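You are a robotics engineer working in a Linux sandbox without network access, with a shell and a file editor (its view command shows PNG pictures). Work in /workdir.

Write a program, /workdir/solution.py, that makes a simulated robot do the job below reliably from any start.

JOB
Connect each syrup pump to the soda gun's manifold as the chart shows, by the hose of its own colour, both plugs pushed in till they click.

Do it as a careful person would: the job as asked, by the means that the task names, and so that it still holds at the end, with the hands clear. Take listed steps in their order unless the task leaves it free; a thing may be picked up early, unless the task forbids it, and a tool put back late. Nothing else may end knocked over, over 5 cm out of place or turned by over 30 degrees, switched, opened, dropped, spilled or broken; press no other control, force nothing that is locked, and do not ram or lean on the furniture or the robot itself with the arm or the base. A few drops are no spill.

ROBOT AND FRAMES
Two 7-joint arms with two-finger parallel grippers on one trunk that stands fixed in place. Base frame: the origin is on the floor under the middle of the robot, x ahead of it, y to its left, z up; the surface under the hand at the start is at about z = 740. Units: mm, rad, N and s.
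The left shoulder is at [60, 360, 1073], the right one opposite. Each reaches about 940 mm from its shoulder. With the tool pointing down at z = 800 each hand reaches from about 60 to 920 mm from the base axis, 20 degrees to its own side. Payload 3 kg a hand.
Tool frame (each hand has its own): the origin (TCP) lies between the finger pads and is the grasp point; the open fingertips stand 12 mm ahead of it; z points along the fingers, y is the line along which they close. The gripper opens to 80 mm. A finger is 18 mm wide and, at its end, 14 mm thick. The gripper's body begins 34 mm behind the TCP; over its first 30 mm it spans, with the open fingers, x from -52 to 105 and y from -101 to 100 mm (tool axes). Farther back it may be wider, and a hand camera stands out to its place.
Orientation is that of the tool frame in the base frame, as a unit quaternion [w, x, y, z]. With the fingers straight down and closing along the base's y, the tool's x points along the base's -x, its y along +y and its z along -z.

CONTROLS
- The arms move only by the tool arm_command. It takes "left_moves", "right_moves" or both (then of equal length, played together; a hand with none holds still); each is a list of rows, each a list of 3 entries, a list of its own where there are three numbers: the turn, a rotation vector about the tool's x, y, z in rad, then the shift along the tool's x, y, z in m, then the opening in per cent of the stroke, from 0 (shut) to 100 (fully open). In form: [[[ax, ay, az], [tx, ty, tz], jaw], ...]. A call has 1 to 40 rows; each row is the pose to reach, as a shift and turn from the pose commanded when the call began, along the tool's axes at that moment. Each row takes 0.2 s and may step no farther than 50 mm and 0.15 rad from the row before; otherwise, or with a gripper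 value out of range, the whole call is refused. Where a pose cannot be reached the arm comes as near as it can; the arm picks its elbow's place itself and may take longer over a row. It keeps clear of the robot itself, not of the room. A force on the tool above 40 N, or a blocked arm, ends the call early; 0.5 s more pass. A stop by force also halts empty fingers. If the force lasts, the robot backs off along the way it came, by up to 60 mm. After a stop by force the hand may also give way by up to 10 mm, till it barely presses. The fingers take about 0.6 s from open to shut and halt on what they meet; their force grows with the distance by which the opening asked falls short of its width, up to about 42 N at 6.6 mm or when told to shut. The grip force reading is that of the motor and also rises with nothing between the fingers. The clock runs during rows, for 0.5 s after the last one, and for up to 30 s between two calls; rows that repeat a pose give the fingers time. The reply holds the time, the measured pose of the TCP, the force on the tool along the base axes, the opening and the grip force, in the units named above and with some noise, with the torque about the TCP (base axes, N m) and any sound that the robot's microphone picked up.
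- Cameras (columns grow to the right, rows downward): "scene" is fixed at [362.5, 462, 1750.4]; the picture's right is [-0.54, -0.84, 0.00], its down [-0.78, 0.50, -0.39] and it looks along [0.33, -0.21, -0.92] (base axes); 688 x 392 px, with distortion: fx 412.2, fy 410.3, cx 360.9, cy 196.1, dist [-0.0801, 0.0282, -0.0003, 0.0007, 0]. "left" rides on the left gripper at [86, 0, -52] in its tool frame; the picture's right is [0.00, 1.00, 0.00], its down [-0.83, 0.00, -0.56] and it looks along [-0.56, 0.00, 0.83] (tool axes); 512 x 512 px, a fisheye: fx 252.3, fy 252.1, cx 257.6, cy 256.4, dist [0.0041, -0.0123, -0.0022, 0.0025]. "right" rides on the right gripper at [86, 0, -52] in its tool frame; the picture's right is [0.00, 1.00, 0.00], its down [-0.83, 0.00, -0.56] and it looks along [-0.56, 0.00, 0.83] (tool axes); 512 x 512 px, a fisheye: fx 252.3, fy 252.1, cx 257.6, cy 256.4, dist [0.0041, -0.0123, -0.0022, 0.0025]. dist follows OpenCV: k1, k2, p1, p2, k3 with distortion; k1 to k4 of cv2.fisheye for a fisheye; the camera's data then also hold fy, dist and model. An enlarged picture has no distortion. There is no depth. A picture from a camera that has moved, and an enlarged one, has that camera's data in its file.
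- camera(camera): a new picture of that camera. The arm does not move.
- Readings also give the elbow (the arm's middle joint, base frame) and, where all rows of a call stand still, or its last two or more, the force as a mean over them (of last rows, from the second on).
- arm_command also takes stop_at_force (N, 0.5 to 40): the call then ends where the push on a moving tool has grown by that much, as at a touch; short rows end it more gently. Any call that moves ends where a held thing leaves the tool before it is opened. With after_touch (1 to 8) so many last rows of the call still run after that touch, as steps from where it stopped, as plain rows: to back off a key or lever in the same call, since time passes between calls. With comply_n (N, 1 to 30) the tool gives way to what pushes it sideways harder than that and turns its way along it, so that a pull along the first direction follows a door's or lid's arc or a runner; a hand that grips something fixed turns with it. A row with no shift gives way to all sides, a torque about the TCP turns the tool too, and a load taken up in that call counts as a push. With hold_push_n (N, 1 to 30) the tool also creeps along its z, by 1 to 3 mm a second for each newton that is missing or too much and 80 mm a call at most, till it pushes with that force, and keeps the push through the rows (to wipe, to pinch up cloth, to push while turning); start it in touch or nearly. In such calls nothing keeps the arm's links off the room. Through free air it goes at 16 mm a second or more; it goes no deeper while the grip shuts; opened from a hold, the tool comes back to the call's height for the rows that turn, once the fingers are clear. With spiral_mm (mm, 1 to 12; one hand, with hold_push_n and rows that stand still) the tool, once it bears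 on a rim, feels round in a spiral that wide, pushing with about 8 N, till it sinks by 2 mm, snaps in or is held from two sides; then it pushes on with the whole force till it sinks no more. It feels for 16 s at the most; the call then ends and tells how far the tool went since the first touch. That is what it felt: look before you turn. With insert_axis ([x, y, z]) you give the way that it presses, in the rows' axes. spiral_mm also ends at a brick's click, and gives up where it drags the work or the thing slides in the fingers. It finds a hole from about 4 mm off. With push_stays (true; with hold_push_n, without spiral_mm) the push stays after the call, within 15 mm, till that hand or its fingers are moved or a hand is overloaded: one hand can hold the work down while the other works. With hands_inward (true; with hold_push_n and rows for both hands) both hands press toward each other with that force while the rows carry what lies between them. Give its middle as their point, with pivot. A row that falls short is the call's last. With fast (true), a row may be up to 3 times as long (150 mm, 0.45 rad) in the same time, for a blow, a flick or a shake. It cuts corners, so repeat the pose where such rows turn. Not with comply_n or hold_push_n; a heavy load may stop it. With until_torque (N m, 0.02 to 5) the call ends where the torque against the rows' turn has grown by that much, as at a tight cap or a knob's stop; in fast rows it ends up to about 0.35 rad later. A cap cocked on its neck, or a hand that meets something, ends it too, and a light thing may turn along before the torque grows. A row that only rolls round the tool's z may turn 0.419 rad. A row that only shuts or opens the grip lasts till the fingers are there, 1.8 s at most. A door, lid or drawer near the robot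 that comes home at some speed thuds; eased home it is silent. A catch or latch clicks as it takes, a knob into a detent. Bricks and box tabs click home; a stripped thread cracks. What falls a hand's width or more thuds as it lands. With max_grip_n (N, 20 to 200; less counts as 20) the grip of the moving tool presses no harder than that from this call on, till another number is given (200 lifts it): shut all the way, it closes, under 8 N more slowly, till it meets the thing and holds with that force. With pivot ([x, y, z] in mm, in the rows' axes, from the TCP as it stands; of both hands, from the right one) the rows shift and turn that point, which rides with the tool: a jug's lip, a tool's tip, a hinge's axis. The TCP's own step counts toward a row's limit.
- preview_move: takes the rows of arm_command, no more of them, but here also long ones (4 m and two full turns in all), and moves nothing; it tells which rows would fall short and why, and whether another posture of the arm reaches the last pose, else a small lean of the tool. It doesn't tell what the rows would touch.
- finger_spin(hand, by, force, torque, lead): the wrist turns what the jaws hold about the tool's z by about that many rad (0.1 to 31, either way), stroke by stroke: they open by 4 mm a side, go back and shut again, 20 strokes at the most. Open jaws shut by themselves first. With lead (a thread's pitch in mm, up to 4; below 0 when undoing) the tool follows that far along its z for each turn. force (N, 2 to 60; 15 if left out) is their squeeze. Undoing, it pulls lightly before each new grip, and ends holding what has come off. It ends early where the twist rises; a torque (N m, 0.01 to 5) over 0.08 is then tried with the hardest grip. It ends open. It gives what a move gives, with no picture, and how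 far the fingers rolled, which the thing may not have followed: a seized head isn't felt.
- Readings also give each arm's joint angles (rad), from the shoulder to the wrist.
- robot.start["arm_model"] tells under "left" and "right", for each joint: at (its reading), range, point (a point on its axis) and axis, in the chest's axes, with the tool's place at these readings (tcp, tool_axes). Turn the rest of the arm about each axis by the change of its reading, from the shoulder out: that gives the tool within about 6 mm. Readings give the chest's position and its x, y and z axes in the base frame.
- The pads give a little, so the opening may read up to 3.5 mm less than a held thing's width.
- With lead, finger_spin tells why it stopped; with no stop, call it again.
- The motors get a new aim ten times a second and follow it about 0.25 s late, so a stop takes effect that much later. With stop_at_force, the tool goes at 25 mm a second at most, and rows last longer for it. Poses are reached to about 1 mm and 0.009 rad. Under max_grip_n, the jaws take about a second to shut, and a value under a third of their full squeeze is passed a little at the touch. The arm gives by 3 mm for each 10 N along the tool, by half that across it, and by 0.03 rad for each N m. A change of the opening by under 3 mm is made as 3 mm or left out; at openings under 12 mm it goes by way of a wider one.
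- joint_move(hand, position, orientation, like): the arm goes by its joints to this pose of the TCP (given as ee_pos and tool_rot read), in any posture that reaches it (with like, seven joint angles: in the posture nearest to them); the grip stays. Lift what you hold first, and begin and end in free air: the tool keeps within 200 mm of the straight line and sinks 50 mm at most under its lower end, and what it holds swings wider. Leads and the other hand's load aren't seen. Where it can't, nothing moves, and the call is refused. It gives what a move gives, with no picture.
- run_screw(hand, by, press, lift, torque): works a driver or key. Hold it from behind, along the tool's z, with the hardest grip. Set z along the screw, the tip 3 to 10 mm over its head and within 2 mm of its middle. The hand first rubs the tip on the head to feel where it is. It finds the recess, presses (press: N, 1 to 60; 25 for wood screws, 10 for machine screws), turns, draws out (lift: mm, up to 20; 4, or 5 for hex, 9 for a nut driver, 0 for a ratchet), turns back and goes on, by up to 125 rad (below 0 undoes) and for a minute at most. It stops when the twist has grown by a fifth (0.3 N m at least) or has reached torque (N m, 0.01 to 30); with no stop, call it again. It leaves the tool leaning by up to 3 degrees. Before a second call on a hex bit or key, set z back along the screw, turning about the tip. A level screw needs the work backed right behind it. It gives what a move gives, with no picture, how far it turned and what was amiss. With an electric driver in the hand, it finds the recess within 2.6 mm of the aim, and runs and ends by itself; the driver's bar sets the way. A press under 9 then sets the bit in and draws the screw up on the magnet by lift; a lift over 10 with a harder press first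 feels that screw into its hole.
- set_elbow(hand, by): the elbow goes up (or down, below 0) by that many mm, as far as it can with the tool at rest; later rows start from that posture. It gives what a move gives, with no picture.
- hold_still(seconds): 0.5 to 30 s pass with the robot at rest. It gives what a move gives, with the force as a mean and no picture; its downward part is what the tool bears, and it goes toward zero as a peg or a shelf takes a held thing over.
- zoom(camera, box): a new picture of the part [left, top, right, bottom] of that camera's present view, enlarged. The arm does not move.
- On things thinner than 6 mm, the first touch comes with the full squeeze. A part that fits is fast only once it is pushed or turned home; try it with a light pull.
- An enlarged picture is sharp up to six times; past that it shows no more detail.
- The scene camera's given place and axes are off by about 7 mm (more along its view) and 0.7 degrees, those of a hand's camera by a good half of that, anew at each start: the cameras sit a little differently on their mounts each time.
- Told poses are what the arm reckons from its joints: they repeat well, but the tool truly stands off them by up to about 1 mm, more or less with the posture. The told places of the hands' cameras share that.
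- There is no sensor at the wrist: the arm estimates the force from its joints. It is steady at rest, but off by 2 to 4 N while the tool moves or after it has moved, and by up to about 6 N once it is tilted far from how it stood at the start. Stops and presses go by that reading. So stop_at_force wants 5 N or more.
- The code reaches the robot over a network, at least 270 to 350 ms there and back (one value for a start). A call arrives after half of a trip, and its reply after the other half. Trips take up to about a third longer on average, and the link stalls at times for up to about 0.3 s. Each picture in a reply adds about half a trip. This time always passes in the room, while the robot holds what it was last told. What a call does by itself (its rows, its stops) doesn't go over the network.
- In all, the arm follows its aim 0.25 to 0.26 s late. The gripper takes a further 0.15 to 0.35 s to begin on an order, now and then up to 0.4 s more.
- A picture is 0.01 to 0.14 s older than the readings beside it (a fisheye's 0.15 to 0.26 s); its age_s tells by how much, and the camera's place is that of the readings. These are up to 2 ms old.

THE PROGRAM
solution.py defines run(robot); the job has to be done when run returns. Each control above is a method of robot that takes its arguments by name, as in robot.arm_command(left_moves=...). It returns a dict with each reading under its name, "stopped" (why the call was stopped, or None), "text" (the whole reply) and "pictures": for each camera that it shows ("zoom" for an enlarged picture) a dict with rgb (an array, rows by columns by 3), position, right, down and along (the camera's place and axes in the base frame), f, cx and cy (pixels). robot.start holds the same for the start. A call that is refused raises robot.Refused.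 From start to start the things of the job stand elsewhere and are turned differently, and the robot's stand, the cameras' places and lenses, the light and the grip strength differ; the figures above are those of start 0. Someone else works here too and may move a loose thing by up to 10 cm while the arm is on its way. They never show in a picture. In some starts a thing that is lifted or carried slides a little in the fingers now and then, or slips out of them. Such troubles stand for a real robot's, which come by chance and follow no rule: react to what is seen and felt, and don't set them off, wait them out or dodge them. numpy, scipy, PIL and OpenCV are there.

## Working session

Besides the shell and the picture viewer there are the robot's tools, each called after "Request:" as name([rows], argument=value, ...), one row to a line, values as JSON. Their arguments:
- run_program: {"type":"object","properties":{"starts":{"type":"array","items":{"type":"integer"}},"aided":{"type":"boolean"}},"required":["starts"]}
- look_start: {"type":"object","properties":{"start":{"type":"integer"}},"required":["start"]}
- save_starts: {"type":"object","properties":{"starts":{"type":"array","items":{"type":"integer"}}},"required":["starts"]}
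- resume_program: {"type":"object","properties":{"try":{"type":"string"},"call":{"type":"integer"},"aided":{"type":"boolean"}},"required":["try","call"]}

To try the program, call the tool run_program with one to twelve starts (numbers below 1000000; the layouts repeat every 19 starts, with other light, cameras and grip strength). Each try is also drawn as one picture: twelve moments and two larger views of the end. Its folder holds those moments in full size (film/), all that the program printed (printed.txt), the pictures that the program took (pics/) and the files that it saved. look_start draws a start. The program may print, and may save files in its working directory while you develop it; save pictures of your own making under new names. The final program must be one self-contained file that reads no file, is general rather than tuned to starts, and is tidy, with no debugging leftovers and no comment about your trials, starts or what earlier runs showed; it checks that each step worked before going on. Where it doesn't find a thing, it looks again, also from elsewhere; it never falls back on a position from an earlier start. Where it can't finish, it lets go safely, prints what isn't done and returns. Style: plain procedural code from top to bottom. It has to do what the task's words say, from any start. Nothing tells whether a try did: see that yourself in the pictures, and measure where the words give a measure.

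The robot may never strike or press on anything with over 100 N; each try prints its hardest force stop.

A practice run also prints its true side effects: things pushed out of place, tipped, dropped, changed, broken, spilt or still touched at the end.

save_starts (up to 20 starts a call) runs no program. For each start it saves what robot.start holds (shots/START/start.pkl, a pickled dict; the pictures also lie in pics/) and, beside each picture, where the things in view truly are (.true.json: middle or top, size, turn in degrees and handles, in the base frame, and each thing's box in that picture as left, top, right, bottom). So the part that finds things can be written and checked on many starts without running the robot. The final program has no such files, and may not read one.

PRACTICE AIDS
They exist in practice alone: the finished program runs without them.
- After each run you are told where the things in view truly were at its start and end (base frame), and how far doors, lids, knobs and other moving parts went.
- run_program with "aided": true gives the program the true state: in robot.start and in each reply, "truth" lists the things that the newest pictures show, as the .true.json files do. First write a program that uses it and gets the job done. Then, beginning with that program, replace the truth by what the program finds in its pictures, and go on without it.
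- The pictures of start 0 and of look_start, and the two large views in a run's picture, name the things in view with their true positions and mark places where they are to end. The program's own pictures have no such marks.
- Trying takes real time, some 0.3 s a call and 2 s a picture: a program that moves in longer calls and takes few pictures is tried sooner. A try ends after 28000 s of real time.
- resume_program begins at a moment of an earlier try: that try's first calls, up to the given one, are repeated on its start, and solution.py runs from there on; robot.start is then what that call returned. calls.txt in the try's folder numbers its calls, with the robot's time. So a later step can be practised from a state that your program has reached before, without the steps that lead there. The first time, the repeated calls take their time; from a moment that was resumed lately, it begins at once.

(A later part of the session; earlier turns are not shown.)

```bash
cd /workdir; ls; ls src runs; cat src/a_head.py
```

```text
base.py
cal.pkl
geo.py
kin.py
m0.py
mont.py
p1.py
p2.py
pics
runs
shots
solution.py
src
start0
t1.py
t10.py
t11.py
t12.py
t2.py
t3.py
t4.py
t5.py
t6.py
t7.py
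t8.py
t9.py
v
runs:
002_start0
003_start7
004_start3
005_start3
006_start1
007_start0
007_start10
007_start13
007_start15
007_start18
007_start2
007_start4
007_start6
007_start8
007_start9
008_start3
009_start3

src:
a_head.py
b_sockets.py
c_table.py
"""Connect five syrup pumps to the soda gun's manifold as the chart shows.

The left hand does the work. It finds the sockets, calibrates its camera on them and reads the
chart. Then it repeats: look at the counter, choose one step, do it. A step plugs in one plug,
or first makes room for the hand by moving a plug or raking a hose away from the boxes.
Lengths are in mm, angles in degrees, positions in the base frame.
"""
import cv2
import numpy as np
from scipy import ndimage, sparse
from scipy.optimize import least_squares, linear_sum_assignment
from scipy.sparse.csgraph import dijkstra
from scipy.spatial.transform import Rotation

COLOURS = ('red', 'yellow', 'green', 'blue', 'white')
ROUGH_TABLE = 740.0
UP = np.array([0.0, 0.0, 1.0])
AHEAD = np.array([1.0, 0.0, 0.0])

PLUG_RADIUS = 8.5      # half the width of a plug's eight-sided body
PLUG_HALF = 14.5       # half the length of that body
STEM = 14.0            # the metal stem that goes into a socket
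HOSE_HEIGHT = 7.0
HOSE_SPAN = 506.0      # from plug to plug along a hose
BENT_SPAN = 390.0      # how far sideways the free plug lies once the other is plugged in

PITCH = 20.0           # the fingers lean towards the stem, so that the hand clears the boxes
GRIP_BACK = 3.5        # the TCP lies this far behind the middle of a gripped plug ...
GRIP_ABOVE = 6.9       # ... and this far above its axis
GRIP_OPENING = 25.0
FULL_GRIP = 1.0        # a grip raised by no more than this holds a plug well enough to push it in
LIGHT_GRIP = 7.5       # a grip raised by no more than this holds it well enough to move it
WIDE = 80.0
CAMERA_PLACE = np.array([86.0, 0.0, -52.0])
CAMERA_AIM = np.array([-0.66, 0.0, 0.75])

FIRST_LANE = 130.0     # distance from the boxes that the hand needs for the first hose
LATER_LANE = 164.0     # the same once plugs stand out of the boxes
LANE_WIDTH = 40.0
MOST_STEPS = 70


# ---------------------------------------------------------------- geometry

def heading(yaw):
    return np.array([np.cos(np.radians(yaw)), np.sin(np.radians(yaw)), 0.0])


def orientation(yaw, pitch, roll=0.0):
    """Fingers down, leaning by pitch towards the heading; roll turns about that heading."""
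    turn = Rotation.from_euler('ZXY', [yaw, roll, -pitch], degrees=True)
    return turn.as_matrix() @ np.diag([-1.0, 1.0, -1.0])


def turn_vector(matrix):
    return Rotation.from_matrix(matrix).as_rotvec()


def ramp(value, start, end):
    return np.clip((value - start) / (end - start), 0, 1)


def peak(values):
    """Row and column of the largest value, to a fraction of a cell."""
    inner = values[1:-1, 1:-1]
    i, j = np.add(np.unravel_index(inner.argmax(), inner.shape), 1)

    def vertex(before, at, after):
        return np.clip((before - after) / min(2 * (before - 2 * at + after), -1e-9), -1, 1)
    return i + vertex(*values[i - 1:i + 2, j]), j + vertex(*values[i, j - 1:j + 2])


# ---------------------------------------------------------------- the arm

def call(job, control, **arguments):
    reply = getattr(job['robot'], control)(**arguments)
    job['now'] = reply
    if heard(job, 'pop'):
        job['doubtful'] |= job['plugged']
    return reply


def heard(job, sound):
    lines = job['now'].get('text', '').split('\n')
    return any(line.startswith('heard') and sound in line for line in lines)


def pose(job, hand='left'):
    w, x, y, z = job['now'][hand + '_tool_rot']
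    return np.array(job['now'][hand + '_ee_pos'], float), Rotation.from_quat([x, y, z, w]).as_matrix()


def holding(job):
    return 13.0 < job['now']['left_opening'] < 19.5


def move(job, stations, opening, step=40.0, rest=0, hand='left', **guards):
    """Go in straight lines through (position, orientation) stations; True if the last is reached."""
    origin, frame = pose(job, hand)
    rows, (at, axes) = [], (origin, frame)
    for number, (to, to_axes) in enumerate(stations):
        turn = turn_vector(axes.T @ to_axes)
        count = max(1, int(np.ceil(max(np.linalg.norm(to - at) / step, np.linalg.norm(turn) / 0.13))))
        if rows and len(rows) + count + rest > 40:
            return (move(job, stations[:number], opening, step, 0, hand, **guards)
                    and move(job, stations[number:], opening, step, rest, hand, **guards))
        for part in np.arange(1, count + 1) / count:
            between = axes @ Rotation.from_rotvec(turn * part).as_matrix()
            shift = frame.T @ (at + (to - at) * part - origin) / 1000
            rows.append([turn_vector(frame.T @ between).tolist(), shift.tolist(), opening / WIDE * 100])
        at, axes = to, to_axes
    reply = call(job, 'arm_command', **{hand + '_moves': rows + [rows[-1]] * rest}, **guards)
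    return not reply['stopped'] and np.linalg.norm(pose(job, hand)[0] - at) < 8


def nudge(job, shift, opening, step=40.0, rest=0, **guards):
    at, axes = pose(job)
    return move(job, [(at + shift, axes)], opening, step, rest, **guards)


def set_fingers(job, opening):
    nudge(job, np.zeros(3), opening, rest=1)


def arm_chain(job, angles):
    """TCP, tool axes, and each joint's place and axis at these joint angles."""
    model = job['arm']
    axes, origin, places, spindles = np.eye(3), job['chest'], [], []
    for point, axis, change in zip(np.array(model['point']), np.array(model['axis']), angles - model['at']):
        places.append(axes @ point + origin)
        spindles.append(axes @ axis)
        turn = cv2.Rodrigues(axis / np.linalg.norm(axis) * change)[0]
        origin, axes = origin + axes @ (point - turn @ point), axes @ turn
    return axes @ model['tcp'] + origin, axes @ np.transpose(model['tool_axes']), np.array(places), np.array(spindles)


def pose_error(chain, at, axes):
    return np.r_[at - chain[0], 300 * cv2.Rodrigues(axes @ chain[1].T)[0].ravel()]


def follow(job, angles, stations):
    """The joint angles that the arm passes on straight lines through these stations."""
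    passed = [angles]
    for to, to_axes in stations:
        at, axes = arm_chain(job, angles)[:2]
        turn = turn_vector(axes.T @ to_axes)
        count = 1 + int(max(np.linalg.norm(to - at) / 40, np.linalg.norm(turn) / 0.12))
        for part in np.repeat(np.arange(1, count + 1) / count, 2):
            chain = arm_chain(job, angles)
            error = pose_error(chain, at + (to - at) * part, axes @ cv2.Rodrigues(turn * part)[0])
            rates = np.c_[np.cross(chain[3], chain[0] - chain[2]), 300 * chain[3]].T
            angles = angles + rates.T @ np.linalg.solve(rates @ rates.T + 100 * np.eye(6), error)
            passed.append(angles)
    return np.array(passed)


def best_posture(job, at, axes, stations):
    """A posture from which the coming stations keep the joints in range and the elbow off the wall."""
    low, high = np.transpose(job['arm']['range'])
    easy = np.array([0.0, 0.4, 0.0, 2.1, 0.0, 0.7, 0.0])
    choices = []
    for elbow in (170, 210, 250, 290, 330):
        def misfit(angles):
            chain = arm_chain(job, angles)
            return np.r_[pose_error(chain, at, axes), 0.3 * (angles - easy), 0.05 * (chain[2][3, 1] - elbow)]
        angles = least_squares(misfit, easy, bounds=(low + 0.1, high - 0.1), max_nfev=40).x
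        passed = follow(job, angles, stations)
        spare = np.minimum(passed - low, high - passed).min()
        elbows = np.array([arm_chain(job, a)[2][3, 1] for a in passed[::2]])
        cost = (max(0, elbows.max() - job['wall'] + 175) / 15 + max(0, 130 - elbows.min()) / 60
                + 8 * max(0, 0.3 - spare) + 0.05 * np.abs(np.diff(passed, axis=0)).sum())
        choices.append((cost, elbow, angles))
    return min(choices)[2]


def travel(job, stations):
    """Go by the joints to a free place high over the first station, in a posture fit for all of them."""
    def high_over(at):
        return np.array([min(at[0], job['face'] - 110), min(at[1], job['wall'] - 190), max(at[2], job['table'] + 190)])
    at, axes = pose(job)
    if np.linalg.norm(high_over(at) - at) > 15:
        move(job, [(at + max(0, job['table'] + 140 - at[2]) * UP, axes), (high_over(at), axes)], job['now']['left_opening'] * 0.99)
    at, axes = high_over(stations[0][0]), stations[0][1]
    x, y, z, w = Rotation.from_matrix(axes).as_quat().tolist()
    like = best_posture(job, at, axes, stations).tolist()
    try:
        call(job, 'joint_move', hand='left', position=at.tolist(), orientation=[w, x, y, z], like=like)
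    except job['robot'].Refused:
        move(job, [(at, axes)], WIDE)


# ---------------------------------------------------------------- the hand's camera

def take_view(job):
    picture = job['robot'].camera(camera='left')['pictures']['left']
    return dict(rgb=np.asarray(picture['rgb'], np.float32), at=np.array(picture['position'], float),
                axes=np.array([picture['right'], picture['down'], picture['along']], float),
                lens=(picture['f'], picture['fy'], picture['cx'], picture['cy']), dist=np.array(picture['dist']))


def remounted(view, mount):
    """The view with the error of the camera's mount (a shift and a turn) taken out."""
    return dict(view, at=view['at'] + mount[:3] @ view['axes'],
                axes=Rotation.from_rotvec(mount[3:]).as_matrix() @ view['axes'])


def view_from(job, station, opening=WIDE):
    move(job, [station], opening, rest=1)
    return remounted(take_view(job), job['mount'])


def project(view, points):
    local = (points - view['at']) @ view['axes'].T
    radius = np.maximum(np.hypot(local[..., 0], local[..., 1]), 1e-9)
    angle = np.minimum(np.arctan2(radius, local[..., 2]), 1.3)
    scale = angle * np.polyval(np.r_[view['dist'][::-1], 1], angle ** 2) / radius
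    return local[..., :2] * scale[..., None] * view['lens'][:2] + view['lens'][2:]


def sample(view, points):
    """The picture's colours at a grid of points in the room."""
    pixels = project(view, points).astype(np.float32)
    return cv2.remap(view['rgb'], pixels[..., 0], pixels[..., 1], cv2.INTER_LINEAR)


def upright_grid(x, ys, zs):
    y, z = np.meshgrid(ys, zs)
    return np.stack([np.full(y.shape, x), y, z], -1)


def level_grid(xs, ys, z):
    x, y = np.meshgrid(xs, ys, indexing='ij')
    return np.stack([x, y, np.full(x.shape, z)], -1)


def tint(image):
    """Redness and blueness, whatever the brightness."""
    logs = np.log(image + 3)
    return logs[..., [0, 2]] - logs[..., 1:2]


def paint(image, wood, cell_size=1.0):
    """How much each point looks like each hose colour, and like anything grey, against the wood."""
    image = cv2.GaussianBlur(image, (0, 0), 0.8 / cell_size)
    red, blue = np.moveaxis(tint(image) - wood, -1, 0)
    shares = dict(red=ramp(red, 0.15, 0.5),
                  yellow=ramp(-blue, 0.22, 0.5) * ramp(red, -0.4, -0.2) * ramp(red, 0.35, 0.2),
                  green=ramp(-red, 0.25, 0.65) * ramp(blue, 0.2, 0.05),
                  blue=ramp(blue, 0.35, 0.6) * ramp(-red, 0.15, 0.3))
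    grey = ramp(blue, 0.08, 0.2) * ramp(-red, 0.03, 0.11)
    around = cv2.medianBlur(np.clip(image[..., 1], 0, 255).astype(np.uint8), int(45 / cell_size) | 1)
    lighter = np.log((image[..., 1] + 3) / (around + 3.0))
    near_blue = ndimage.maximum_filter(shares['blue'], int(5 / cell_size) | 1)
    shares['yellow'] *= ramp(lighter, -0.25, 0.0)
    shares['white'] = grey * ramp(lighter, -0.1, 0.2) * (1 - near_blue)
    shares['grey'] = grey * (1 - shares['blue'])
    return {name: share.astype(np.float32) for name, share in shares.items()}
```

```bash
cd /workdir; cat src/b_sockets.py
```

```text
# ---------------------------------------------------------------- the sockets
# A row of five sockets is (x, y, z of the middle one, spacing). Row 0 is the one on the left.

def row_points(row):
    x, y, z, spacing = row
    return np.array([[x, y + k * spacing, z] for k in (2, 1, 0, -1, -2)])


def hole_contrast(image, cell_size):
    """How much darker a socket-sized disc is than the darkest quarter, and the whole, of its rim."""
    light = np.log(image.max(-1) + 12)
    reach = int(np.ceil(10 / cell_size))
    a, b = np.mgrid[-reach:reach + 1, -reach:reach + 1] * cell_size
    radius = np.hypot(a, b)

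    def mean(weights):
        return cv2.filter2D(light, -1, (weights / weights.sum()).astype(np.float32))

    def within(limit):
        return np.clip((limit - radius) / cell_size + 0.5, 0, 1)
    rim = within(9.5) - within(5.5)
    quarters = [mean(rim * side) for side in (a >= abs(b), -a >= abs(b), b >= abs(a), -b >= abs(a))]
    disc = mean(within(4.0))
    return np.min(quarters, 0) - disc, np.mean(quarters, 0) - disc


def rough_rows(views):
    """Sweep an upright plane over the counter for two rows of five dark holes."""
    ys, zs = np.arange(-200, 760, 2.0), ROUGH_TABLE + np.arange(40, 61, 2.0)
    found = np.zeros((len(ys), 5))
    for x in np.arange(540, 920, 5.0):
        contrasts = [hole_contrast(sample(view, upright_grid(x, ys, zs)), 2.0)[0] for view in views]
        holes = np.mean([np.clip(ndimage.maximum_filter(c, 3), 0, 0.5) for c in contrasts], 0)
        for spacing in range(36, 50, 2):
            five = np.array([np.roll(holes, k * spacing // 2, 1) for k in range(-2, 3)])
            score = cv2.GaussianBlur(five.mean(0) + five.min(0), (0, 0), 1) / 2
            rows = np.c_[score.max(0), np.full(len(ys), x), ys, zs[score.argmax(0)], np.full(len(ys), spacing)]
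            found = np.where(rows[:, :1] > found[:, :1], rows, found)
    first = found[found[:, 0].argmax()]
    rest = found[(abs(ys - first[2]) > 200) & (abs(found[:, 1] - first[1]) < 45)]
    if not len(rest) or rest[:, 0].max() < 0.08:
        return None
    return np.array(sorted([first[1:], rest[rest[:, 0].argmax(), 1:]], key=lambda row: -row[1]))


def spot_holes(view, row, reach):
    """(number, pixel) of the row's holes that show clearly within reach of where they should be."""
    offsets = np.arange(-reach - 10, reach + 10.1, 0.5)
    points = row_points(row)
    contrasts = [hole_contrast(sample(view, upright_grid(x, y + offsets, z + offsets)), 0.5) for x, y, z in points]
    together = sum(np.clip(least, 0, 0.6) for least, _ in contrasts)[20:-20, 20:-20]
    top, left = np.add(np.unravel_index(together.argmax(), together.shape), 14)
    spots = []
    for number, (point, (least, mean)) in enumerate(zip(points, contrasts)):
        i, j = np.add(peak(mean[top:top + 13, left:left + 13]), (top, left))
        hole = point + [0, offsets[0] + j / 2, offsets[0] + i / 2]
        pixel, ray, index = project(view, hole), hole - view['at'], (round(i), round(j))
        if (least[index] > max(0.15, 0.6 * mean[index]) and ray[0] > 0.5 * np.linalg.norm(ray)
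                and np.linalg.norm(pixel - view['lens'][2:]) < 235):
            spots.append((number, pixel))
    return spots if len(spots) >= 3 else []


def adjust(sightings, rows, mount):
    """The rows and the camera's mount that best explain all sightings, and the misfits in mm."""
    guess = np.r_[mount, rows.ravel()]

    def misfit(values):
        parts = [values[:3] / 8, values[3:6] / 0.015, (values[6:] - guess[6:]) / 30]
        for view, side, spots in sightings:
            if spots:
                points = row_points(values[6:].reshape(2, 4)[side])[[number for number, _ in spots]]
                error = project(remounted(view, values[:6]), points) - [pixel for _, pixel in spots]
                parts.append((error * np.linalg.norm(points - view['at'], axis=1)[:, None] / view['lens'][0]).ravel())
        return np.concatenate(parts)
    fit = least_squares(misfit, guess, loss='soft_l1', x_scale=[1] * 3 + [0.005] * 3 + [1] * 8)
    return fit.x[6:].reshape(2, 4), fit.x[:6], fit.fun[14:]


def calibrate(job, rows):
    """Look at both rows from several sides; True if that fixes them and the camera's mount."""
    looks = (((0, 27, 0), (35, 15, 0), (0, -3, 0), (10, 22, 25)),
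             ((0, 27, 0), (-40, 15, 0), (0, 22, -25), (0, -3, 0), (35, 22, 15)))
    mount, sightings = np.zeros(6), []
    job['face_views'] = [[], []]
    for side in (0, 1):
        for number, angles in enumerate(looks[side]):
            stations = [(rows[side, :3] - axes @ (235 * CAMERA_AIM + CAMERA_PLACE), axes)
                        for axes in (orientation(*a) for a in looks[side])]
            if number == 0:
                travel(job, stations)
            move(job, [stations[number]], WIDE, rest=1)
            view = take_view(job)
            job['face_views'][side].append(view)
            sightings.append((view, side, spot_holes(remounted(view, mount), rows[side], 17)))
            rows, mount, _ = adjust(sightings, rows, mount)
    sightings = [(view, side, spot_holes(remounted(view, mount), rows[side], 4)) for view, side, _ in sightings]
    job['rows'], job['mount'], misfits = adjust(sightings, rows, mount)
    whole = [sum(len(spots) == 5 for _, s, spots in sightings if s == side) for side in (0, 1)]
    return min(whole) >= 2 and misfits.std() < 0.6


def find_sockets(job):
    for x, y, z in ((450, 320, 960), (400, 260, 1020), (500, 380, 990)):
        stations = [(np.array([x, y - shift, z], float), orientation(0, 14)) for shift in (0, 190)]
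        travel(job, stations)
        job['mount'] = np.zeros(6)
        rows = rough_rows([view_from(job, station) for station in stations])
        if rows is not None:
            job['face'], job['wall'] = rows[:, 0].min(), row_points(rows[0])[0, 1] + 100
            if calibrate(job, rows):
                job['face'] = job['rows'][:, 0].mean()
                return
    raise RuntimeError('the sockets were not found')


# ---------------------------------------------------------------- labels and chart

def match_colours(shares):
    """For five patches and their shares of paint: which patch has which colour; None if unclear."""
    table = np.array([[patch[colour].mean() for colour in COLOURS[:4]] for patch in shares])
    table = np.c_[table, 0.3 - table.max(1)]
    colours, patches = linear_sum_assignment(-table.T)
    return dict(zip(COLOURS, patches)) if table[patches, colours].min() > 0.12 else None


def glyph(light):
    """A light figure on a dark ground, brought to a standard place and size."""
    low, high = np.percentile(light, (35, 98))
    ink = ramp(light, low + 0.3 * (high - low), high + 1e-3)
    parts, count = ndimage.label(ink > 0.15)
    if count == 0:
        return np.zeros(625)
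    ink = ink * (parts == 1 + ndimage.sum(ink, parts, range(1, count + 1)).argmax())
    places = np.indices(ink.shape).reshape(2, -1)
    middle = np.average(places, 1, ink.ravel())
    spread = np.sqrt(np.average((places - middle[:, None]) ** 2, 1, ink.ravel()))
    grid = np.mgrid[-2.4:2.4:25j, -2.4:2.4:25j].reshape(2, -1) * spread[:, None] + middle[:, None]
    figure = ndimage.gaussian_filter(ndimage.map_coordinates(ink, grid, order=1).reshape(25, 25), 1.0).ravel()
    return (figure - figure.mean()) / (np.linalg.norm(figure - figure.mean()) + 1e-9)


def face_patches(job, side, ys, zs):
    """A patch of the box's face at each socket; the median over the views takes the fingers out."""
    views = [remounted(view, job['mount']) for view in job['face_views'][side]]
    return [np.median([sample(view, upright_grid(x, y + ys, z + zs)) for view in views], 0).astype(np.float32)
            for x, y, z in row_points(job['rows'][side])]


def chart_entries(job, view):
    """For each colour the figure at the end of its line on the chart; None if the chart is unclear."""
    up, across = np.meshgrid(np.arange(380, -60, -1.0), job['rows'][:, 1].mean() + np.arange(420, -320, -1.0), indexing='ij')
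    image = sample(view, np.stack([job['face'] + 130 + 0.56 * up, across, job['table'] + 40 + 0.83 * up], -1))
    light = image.max(-1)
    paper = ndimage.minimum_filter(ndimage.maximum_filter(image.min(-1), (45, 75)), (45, 75))
    dark = ndimage.binary_fill_holes(ndimage.binary_opening(light < 0.6 * paper, np.ones((2, 2))))
    dark = ndimage.binary_opening(ndimage.binary_closing(dark, np.ones((1, 25))), np.ones((15, 30)))
    plates = [(rows, columns) for rows, columns in ndimage.find_objects(ndimage.label(dark)[0])
              if 18 < rows.stop - rows.start < 45 and 38 < columns.stop - columns.start < 85]
    for _, columns in plates:
        column = [plate for plate in plates if abs(plate[1].start - columns.start) < 18]
        if len(column) == 5 and columns.start > 200:
            shares = paint(image, job['wood'])
            lines = [{c: shares[c][rows, max(0, cols.start - 270):cols.start] for c in COLOURS} for rows, cols in column]
            order = match_colours(lines)
            return order and {c: glyph(light[column[order[c]]][2:-2, 8:-8]) for c in COLOURS}
    return None


def read_chart(job):
    """Set job['sockets']: for each colour its socket in the left row and in the right one."""
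    near = np.arange(-15, 15.1)
    labels = [match_colours([paint(patch, job['wood']) for patch in face_patches(job, side, near, near)]) for side in (0, 1)]
    if bool(labels[0]) == bool(labels[1]):
        raise RuntimeError('the pumps could not be told from the manifold')
    pump = 0 if labels[0] else 1
    patches = face_patches(job, 1 - pump, np.arange(17, -17, -0.5), np.arange(46, 15, -0.5))
    numbers = np.array([glyph(patch.max(-1)) for patch in patches])
    for back, left, height, pitch in ((130, 20, 320, 34), (110, -30, 340, 30), (170, 70, 300, 38), (90, 20, 280, 36)):
        at = np.array([job['face'] - back, job['rows'][:, 1].mean() + left, job['table'] + height])
        travel(job, [(at, orientation(0, pitch))])
        entries = chart_entries(job, view_from(job, (at, orientation(0, pitch))))
        if entries:
            likeness = np.array([entries[colour] for colour in COLOURS]) @ numbers.T
            lines, inlets = linear_sum_assignment(-likeness)
            if likeness[lines, inlets].min() > 0.6 and (likeness.argmax(1) == inlets).sum() >= 4:
                job['sockets'] = {}
                for colour, inlet in zip(COLOURS, inlets):
                    job['sockets'][colour, pump] = row_points(job['rows'][pump])[labels[pump][colour]]
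                    job['sockets'][colour, 1 - pump] = row_points(job['rows'][1 - pump])[inlet]
                job['names'] = {pump: 'pump', 1 - pump: 'manifold'}
                return
    raise RuntimeError('the chart could not be read')
```

```bash
cd /workdir; cat src/c_table.py
```

```text
# ---------------------------------------------------------------- the counter, seen from above
# Maps have 1 mm cells; their first axis is x (job['xs']) and their second y (job['ys']).

def cell(job, points):
    return tuple(np.clip(np.round(points[..., k] - job[axis][0]).astype(int), 0, len(job[axis]) - 1)
                 for k, axis in enumerate(('xs', 'ys')))


def overview(job, variant=0):
    """Two views that cover the counter; each variant takes them from somewhat other places."""
    back, left, height = ((120, 0, 240), (150, -35, 270), (95, 20, 215))[variant % 3]
    ys = (min(job['rows'][0, 1] + left, job['wall'] - 170), job['rows'][1, 1] - 25 + left)
    stations = [(np.array([job['face'] - back, y, job['table'] + height]), orientation(0, -20)) for y in ys]
    stations.sort(key=lambda station: abs(station[0][1] - pose(job)[0][1]))
    travel(job, stations)
    return [view_from(job, station) for station in stations]


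def top_view(job, views, height):
    grid = level_grid(job['xs'], job['ys'], job['table'] + height)
    weights = np.exp([-abs(job['ys'] - view['at'][1]) / 8 for view in views])
    weights = (weights / weights.sum(0))[:, None, :, None]
    return (weights * [sample(view, grid) for view in views]).sum(0).astype(np.float32)


def measure_counter(job, views):
    """Find the wood's tint, the front edge, the wall, the boxes and what else stands about."""
    rows = job['rows']
    xs = job['xs'] = round(job['face']) + np.arange(-420, 40.0)
    ys = job['ys'] = np.arange(round(rows[1, 1]) - 310, round(rows[0, 1]) + 260.0)
    image = top_view(job, views, 0)
    deep, wide = (xs > job['face'] - 250) & (xs < job['face'] - 30), (ys > rows[1, 1] - 80) & (ys < rows[0, 1] + 90)
    job['wood'] = np.median(tint(image[deep][:, wide]).reshape(-1, 2), 0)
    grey = paint(image, job['wood'])['grey']
    woody = np.median(np.log(image[:, wide, 0] + 3) - grey[:, wide], 1)
    job['front'] = xs[(ndimage.gaussian_filter1d(woody, 1.5, order=1) * (xs < job['face'] - 150)).argmax()]
    rise = ndimage.gaussian_filter1d(np.median(grey[deep], 0), 2, order=1) * (ys > rows[0, 1] + 90)
    job['wall'] = max(ys[rise.argmax()] + 2, row_points(rows[0])[0, 1] + 100)
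    job['boxes'] = np.zeros(grey.shape, bool)
    for x, y, _, spacing in rows:
        job['boxes'][np.ix_(xs > x - 3, abs(ys - y) < 2.5 * spacing + 7)] = True
    job['counter'] = (xs > job['front'])[:, None] & (xs < job['face'] + 25)[:, None] & (ys < job['wall'] - 5) & ~job['boxes']


def stamp(job, heights, at, yaw, back, ahead, half_width, height):
    """Raise a map to this height over a rectangle that lies along the heading."""
    along, across = heading(yaw), heading(yaw + 90)
    corners = np.array([at + a * along + b * half_width * across for a, b in ((-back, 1), (ahead, 1), (ahead, -1), (-back, -1))])
    area = cv2.fillConvexPoly(np.zeros(heights.shape, np.uint8), np.c_[cell(job, corners)[::-1]].astype(np.int32), 1)
    heights[area > 0] = np.maximum(heights[area > 0], height)


def plug_candidates(job, share):
    """The places and axes that look most like a plug's body."""
    a, b = np.mgrid[-26:27, -26:27]
    yaws, responses = np.arange(0, 180, 10), []
    for cos, sin, _ in map(heading, yaws):
        along, across = abs(a * cos + b * sin), abs(b * cos - a * sin)
        flanks = (along < 14) * ramp(across, 3, 4) * ramp(across, 8, 7)
        core = (along < 14) * ramp(across, 4, 3)
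        beside = (along < 20) * ramp(across, 11, 12) * ramp(across, 16, 15)
        kernel = 0.8 * flanks / flanks.sum() + 0.2 * core / core.sum() - 0.6 * beside / beside.sum()
        responses.append(cv2.filter2D(share, -1, kernel.astype(np.float32)))
    best, which, plugs = np.max(responses, 0), np.argmax(responses, 0), []
    while len(plugs) < 5 and best.max() > 0.45:
        i, j = np.unravel_index(best.argmax(), best.shape)
        plugs.append(dict(at=np.array([job['xs'][i], job['ys'][j], job['table'] + PLUG_RADIUS]),
                          yaw=float(yaws[which[i, j]]), score=float(best[i, j])))
        best[max(i - 30, 0):i + 31, max(j - 30, 0):j + 31] = 0
    return plugs


def hose_paths(job, own, others, points):
    """The cheapest way between each two points: along the colour, else under other hoses."""
    cost = (1 + (1 - cv2.GaussianBlur(own, (0, 0), 1.5)) * np.where(others > 0.4, 4, 30))[::2, ::2]
    height, width = cost.shape
    index = np.arange(cost.size).reshape(cost.shape)
    starts, ends, costs = [], [], []
    for down, right in ((0, 1), (1, 0), (1, 1), (1, -1)):
        starts.append(index[:height - down, max(0, -right):width - max(0, right)].ravel())
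        ends.append(starts[-1] + down * width + right)
        costs.append((cost.flat[starts[-1]] + cost.flat[ends[-1]]) * np.hypot(down, right))
    graph = sparse.csr_matrix((np.concatenate(costs), (np.concatenate(starts), np.concatenate(ends))), (cost.size,) * 2)
    nodes = [index[tuple(k // 2 for k in cell(job, point))] for point in points]
    towards = dijkstra(graph, directed=False, indices=nodes, return_predecessors=True)[1]
    paths = {}
    for first, last in zip(*np.triu_indices(len(nodes), 1)):
        chain = [nodes[first]]
        while chain[-1] != nodes[last]:
            chain.append(towards[last, chain[-1]])
        i, j = np.divmod(chain, width)
        paths[first, last] = ndimage.uniform_filter1d(np.c_[job['xs'][2 * i], job['ys'][2 * j]], 5, 0, mode='nearest')
    return paths


def path_lengths(path):
    return np.r_[0, np.linalg.norm(np.diff(path, axis=0), axis=1).cumsum()]


def fit_plug(job, view, plug):
    """Refine a lying plug's place and heading by its outline as this camera would see it."""
    offsets = np.arange(-50, 50.1, 0.5)
    at, eye = plug['at'], view['at']
    share = paint(sample(view, level_grid(at[0] + offsets, at[1] + offsets, at[2])), job['wood'], 0.5)[plug['colour']]

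    def outline(yaw, radius, start, end):
        angles = (np.arange(8) + 0.5) * np.pi / 4
        ring = 1.08 * radius * (np.outer(np.cos(angles), heading(yaw + 90)) + np.outer(np.sin(angles), UP))
        points = np.vstack([at + ring + along * heading(yaw) for along in (start, end)])
        points = eye + (points - eye) * ((at[2] - eye[2]) / (points[:, 2:] - eye[2]))
        hull = cv2.convexHull(np.round((points - at + 50)[:, 1::-1] * 32).astype(np.int32))
        return cv2.fillConvexPoly(np.zeros(share.shape, np.uint8), hull, 1, shift=4)
    turns, scores = np.arange(-15, 16, 3), []
    for yaw in plug['yaw'] + turns:
        body = outline(yaw, PLUG_RADIUS, -PLUG_HALF, PLUG_HALF)
        bare = 1 - (outline(yaw, 5, -PLUG_HALF - 10, -PLUG_HALF) | outline(yaw, 4, PLUG_HALF, PLUG_HALF + STEM) & ~body)
        rim = cv2.dilate(body, cv2.getStructuringElement(cv2.MORPH_ELLIPSE, (13, 13))) - body
        kernel = (body * 1.0 - rim) * bare / (body * bare).sum()
        scores.append(cv2.matchTemplate(share, kernel[20:-20, 20:-20].astype(np.float32), cv2.TM_CCORR))
    tops = np.max(scores, (1, 2))
    i, j = peak(scores[tops.argmax()])
    turn = np.average(turns, weights=np.clip(tops - tops.max() + 0.02, 0, None))
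    return dict(plug, at=at + [i / 2 - 10, j / 2 - 10, 0], yaw=(plug['yaw'] + turn + 180) % 360 - 180, score=tops.max())


def find_hose(job, views, colour, low, high):
    """The lying plugs of a hose, each with its side and the hose's way from it."""
    free = [side for side in (0, 1) if (colour, side) not in job['plugged']]
    others = np.max([low[other] for other in COLOURS if other != colour], 0)
    plugs = plug_candidates(job, high[colour])
    if not plugs:
        return []

    def unseen(path):
        return (np.maximum(low[colour], others)[cell(job, path)] < 0.3).sum()
    if len(free) == 2:
        paths = hose_paths(job, low[colour], others, [plug['at'] for plug in plugs])
        doubts = {pair: unseen(path) / 40 + abs(path_lengths(path)[-1] - HOSE_SPAN) / 150
                  - sum(plugs[k]['score'] for k in pair) for pair, path in paths.items()}
        if doubts and min(doubts.values()) < 0:
            pair = min(doubts, key=doubts.get)
            ends = [dict(plugs[pair[0]], path=paths[pair]), dict(plugs[pair[1]], path=paths[pair][::-1])]
            ends.sort(key=lambda plug: -plug['at'][1])
            return [face_plug(job, views, dict(plug, colour=colour, side=side)) for side, plug in enumerate(ends)]
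        parts, count = ndimage.label(ndimage.binary_dilation(low[colour] > 0.5, iterations=3))
        i, j = np.nonzero(parts == 1 + np.bincount(parts[parts > 0] - 1, minlength=1).argmax())
        if not len(i):
            return []
        anchor = np.array([job['xs'][i[len(i) // 2]], job['ys'][j[len(i) // 2]]])
    else:
        anchor = job['sockets'][colour, 1 - free[0]] - 10 * AHEAD
    paths = hose_paths(job, low[colour], others, [anchor] + [plug['at'] for plug in plugs])
    doubts = [unseen(paths[0, k + 1]) / 60 - path_lengths(paths[0, k + 1])[-1] / 1000 - plug['score'] for k, plug in enumerate(plugs)]
    best = int(np.argmin(doubts))
    side = free[0] if len(free) == 1 else int(plugs[best]['at'][1] < anchor[1])
    plug = face_plug(job, views, dict(plugs[best], colour=colour, side=side, path=paths[0, best + 1][::-1]))
    return [plug] if plug['score'] > 0.5 else []


def face_plug(job, views, plug):
    """The plug heading away from its hose, and measured in the nearer view."""
    behind = plug['path'][min(20, len(plug['path']) - 1)]
    if (plug['at'][:2] - behind) @ heading(plug['yaw'])[:2] < 0:
        plug = dict(plug, yaw=plug['yaw'] - 180)
    return fit_plug(job, min(views, key=lambda view: abs(view['at'][1] - plug['at'][1])), plug)


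def read_counter(job, views):
    """The lying plugs, and height maps of what is fixed and of each hose."""
    low, high, aloft = [{name: share * job['counter'] for name, share in paint(top_view(job, views, height), job['wood']).items()}
                        for height in (HOSE_HEIGHT / 2, PLUG_RADIUS, 30)]
    scene = dict(plugs=[], hoses={}, under={}, shares=low)
    for colour in COLOURS:
        ends = sum((colour, side) in job['plugged'] for side in (0, 1))
        plugs = find_hose(job, views, colour, low, high) if ends < 2 else []
        seen = ndimage.binary_opening((aloft if ends == 2 else low)[colour] > 0.5, np.ones((3, 3)))
        if plugs:
            line = cv2.polylines(np.zeros(seen.shape, np.uint8), [np.c_[cell(job, plugs[0]['path'])[::-1]].astype(np.int32)], False, 1, 15)
            seen &= line > 0
        heights = ndimage.binary_dilation(seen, iterations=5) * 20.0 if ends == 2 else seen * HOSE_HEIGHT
        for plug in plugs:
            stamp(job, heights, plug['at'], plug['yaw'], PLUG_HALF + 11, PLUG_HALF + STEM + 1, 6, 13.5)
            stamp(job, heights, plug['at'], plug['yaw'], PLUG_HALF + 1, PLUG_HALF + 1, PLUG_RADIUS + 1, 2 * PLUG_RADIUS)
        scene['plugs'] += plugs
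        scene['hoses'][colour] = heights
    loose = {plug['colour']: plug['path'] for plug in scene['plugs']}
    for colour, path in loose.items():
        along = cell(job, path[15:-15])
        covers = [((low[other][along] > 0.5) & (low[colour][along] < 0.3)).sum() for other in loose if other != colour]
        scene['under'][colour] = sum(covers)
    scene['fixed'] = fixed_heights(job, low['grey'] * (ndimage.maximum_filter(scene['hoses']['white'], 9) == 0))
    return scene


def fixed_heights(job, grey):
    xs, ys = job['xs'], job['ys']
    things = cv2.morphologyEx((grey > 0.5).astype(np.uint8), cv2.MORPH_OPEN, cv2.getStructuringElement(cv2.MORPH_ELLIPSE, (21, 21)))
    things[:, ys > job['rows'][1, 1] - 130] = 0
    heights = ndimage.maximum_filter(things, 15) * np.where(xs > job['face'] - 25, 110.0, 60.0)[:, None]
    heights[job['boxes']] = heights[xs > job['face'] + 25] = 112
    heights[:, ys > job['wall'] - 6] = 1000
    for key in job['plugged']:
        stamp(job, heights, job['sockets'][key], 0, 46, 0, 12, job['sockets'][key][2] - job['table'] + 10)
    return heights


def survey(job):
    """Look at the counter; from other places too while a plug is missing."""
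    missing = 2 * len(COLOURS) - len(job['plugged'])
    scenes = []
    for variant in range(3):
        scenes.append(read_counter(job, overview(job, variant + job['setbacks'])))
        if sum(plug['score'] > 0.5 for plug in scenes[-1]['plugs']) == missing:
            break
    return max(scenes, key=lambda scene: sum(plug['score'] for plug in scene['plugs']))
```

```bash
cd /workdir; cat m0.py
```

```text
import numpy as np, cv2, pickle
from scipy.spatial.transform import Rotation as Rot, Slerp
from scipy.optimize import least_squares
S={}
LOG=open('log.txt','w')
def log(*a): print(*a,file=LOG,flush=True)
def quat_R(q): return Rot.from_quat([q[1],q[2],q[3],q[0]]).as_matrix()
def R_quat(R):
    q=Rot.from_matrix(R).as_quat(); return [float(q[3]),float(q[0]),float(q[1]),float(q[2])]
def ori(yaw=0,pitch=0,roll=0):
    return Rot.from_euler('ZXY',[yaw,roll,-pitch],degrees=True).as_matrix()@np.diag([-1.,1,-1])
def dirv(phi): return np.array([np.cos(np.radians(phi)),np.sin(np.radians(phi)),0])
def pose(h='left'): return np.array(S['r'][h+'_ee_pos'],float),quat_R(S['r'][h+'_tool_rot'])
def note(r,tag):
    S['r']=r
    ex=[l for l in r['text'].split('\n') if not l.startswith(('time','left_','right_','chest','right joints','left joints','truth'))]
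    log(tag,'t',r['time'],r['left_ee_pos'],'F',r['left_contact_force'],'o',r['left_opening'],r['left_finger_force'],r['left_joint angles'],r['left_elbow'],[e[:100] for e in ex])
    return r
def move(robot,way,h='left',step=40,hold=0,**kw):
    p0,R0=pose(h); rows=[]; p,R=p0,R0
    for q,Q,jaw in way:
        q=np.array(q,float); rv=Rot.from_matrix(R.T@Q).as_rotvec()
        n=max(1,int(np.ceil(max(np.linalg.norm(q-p)/step,np.linalg.norm(rv)/0.13))))
        for k in range(1,n+1):
            Rk=R@Rot.from_rotvec(rv*k/n).as_matrix()
            rows.append([Rot.from_matrix(R0.T@Rk).as_rotvec().tolist(),(R0.T@(p+(q-p)*k/n-p0)/1000).tolist(),float(min(100,jaw/0.8))])
        p,R=q,Q
    rows+=[rows[-1]]*hold
    r=note(robot.arm_command(**{h+'_moves':rows},**kw),'move '+str(np.round(p,1)))
    log('    err',np.round(pose(h)[0]-p,1),np.round(Rot.from_matrix(pose(h)[1]@R.T).as_rotvec(degrees=True),2))
    return r
def nudge(robot,d,jaw,n=1,hold=0,**kw):
    R0=pose()[1]; d=R0.T@np.array(d,float)/1000
    rows=[[[0,0,0],(d*k/n).tolist(),float(jaw/0.8)] for k in range(1,n+1)]
    return note(robot.arm_command(left_moves=rows+[rows[-1]]*hold,**kw),'nudge')
def fk(q):
    m=S['arm']; R=np.eye(3); t=S['chest'].copy(); pts=[]; ax=[]
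    for p,a,d in zip(m['point'],m['axis'],np.array(q)-m['at']):
        p=np.array(p); a=np.array(a)/np.linalg.norm(a)
        pts.append(R@p+t); ax.append(R@a)
        Q=cv2.Rodrigues(a*d)[0]
        t=t+R@(p-Q@p); R=R@Q
    return R@np.array(m['tcp'])+t, R@np.array(m['tool_axes']).T, np.array(pts), np.array(ax)
def posture(p,R,ey):
    q0=np.array([0,0.4,0,2.1,0,0.7,0.])
    def f(q):
        P,Q,pts,_=fk(q); return np.r_[P-p,300*Rot.from_matrix(R@Q.T).as_rotvec(),0.3*(q-q0),0.05*(pts[3][1]-ey)]
    return least_squares(f,q0).x
def jmove(robot,p,R,ey):
    q=posture(np.array(p,float),R,ey); log('like',q.round(2))
    return note(robot.joint_move(hand='left',position=[float(v) for v in p],orientation=R_quat(R),like=q.tolist()),'jmove')
def init(robot):
    S['r']=robot.start; S['arm']=robot.start['arm_model']['left']; S['chest']=np.array(robot.start['chest position'],float); S['pics']=[]
def shot(robot,tag,cam='left'):
    r=robot.camera(camera=cam); S['pics'].append((tag,r,S['r'])); return r
REF={'steel cap':(625,-125),'strainer top':(710,-125),'cobbler shaker':(805,-125)}
def offs(truth):
    for t in truth:
        n=t['name']
        if n=='steel cube': ref=(502,-135) if t['yaw']<-90 else (560,-135)
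        elif n in REF: ref=REF[n]
        else: continue
        return np.array([t['centre'][0]-ref[0],t['centre'][1]-ref[1],0.])
PUMP=dict(red=505,yellow=463,green=420,blue=377,white=334); MAN=dict(red=176,yellow=217,green=95,blue=53,white=135)
def truth(robot,o,ey):
    T={}
    for y in (430,110):
        p,R=o+[560,y,980],ori(0,-10)
        if y==430: jmove(robot,p,R,ey)
        else: move(robot,[(p,R,80)])
        for t in shot(robot,'survey')['truth']:
            if t['name'].endswith('plug'): T[(t['name'].split()[0],tuple(np.round(t['centre'],-0)))]=t
    out={}
    for (c,_),t in T.items():
        L=out.setdefault(c,[])
        if all(np.linalg.norm(np.array(t['centre'])-u['centre'])>15 for u in L): L.append(t)
    for c in out: out[c].sort(key=lambda t:-t['centre'][1])
    log({c:[(round(782+o[0]-t['centre'][0]),round(t['centre'][1]-o[1]),round(t['centre'][2]),round(t['yaw'])) for t in L] for c,L in out.items()})
    return out
def connect(robot,t,side,sock,ey,roll=0):
    c=np.array(t['centre'],float); yaw=(t['yaw']+90+180)%360-180
    R=ori(yaw,20,roll); p=c-3*dirv(yaw)+6.9*(ori(yaw,0,roll)@[0,0,-1])
    jmove(robot,p+[0,0,90],R,ey); shot(robot,'hover')
    move(robot,[(p+[0,0,30],R,28)],hold=2); shot(robot,'low')
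    move(robot,[(p,R,28)],step=10,hold=1)
    nudge(robot,[0,0,0],0); shot(robot,'grip')
    Ri=ori(0,20); s=np.array(sock)+[-17,0,6.9]
    move(robot,[(p+[0,0,80],R,0),(s+[-70,0,45],Ri,0),(s+[-28,0,0],Ri,0)],step=25,hold=1); shot(robot,'pre')
    move(robot,[(s+[-24,0,0],Ri,0)],hold=1)
    r=nudge(robot,[34,0,0],0,n=17,stop_at_force=30)
    shot(robot,'in')
    p=pose()[0]
    move(robot,[(p,Ri,24)],hold=2)
    move(robot,[(p+[-15,0,40],Ri,24),(p+[-80,0,130],Ri,80)])
def run(robot):
    init(robot); o=offs(robot.start['truth']); ey=250+o[1]
    move(robot,[([400,-420,1080],pose('right')[1],80)],h='right')
    move(robot,[(pose()[0],pose()[1],80)])
    for c in ORDER:
        T=truth(robot,o,ey)
        connect(robot,T[c][0],1,o+[782,PUMP[c],790],ey,0 if c==ORDER[0] else ROLL)
        T=truth(robot,o,ey)
        connect(robot,T[c][-1],-1,o+[782,MAN[c],790],ey,0 if c==ORDER[0] else -ROLL)
        pickle.dump(S['pics'],open('out.pkl','wb'))
    truth(robot,o,ey)
    pickle.dump(S['pics'],open('out.pkl','wb'))
ORDER=['green','red','white','blue','yellow']; ROLL=0
```

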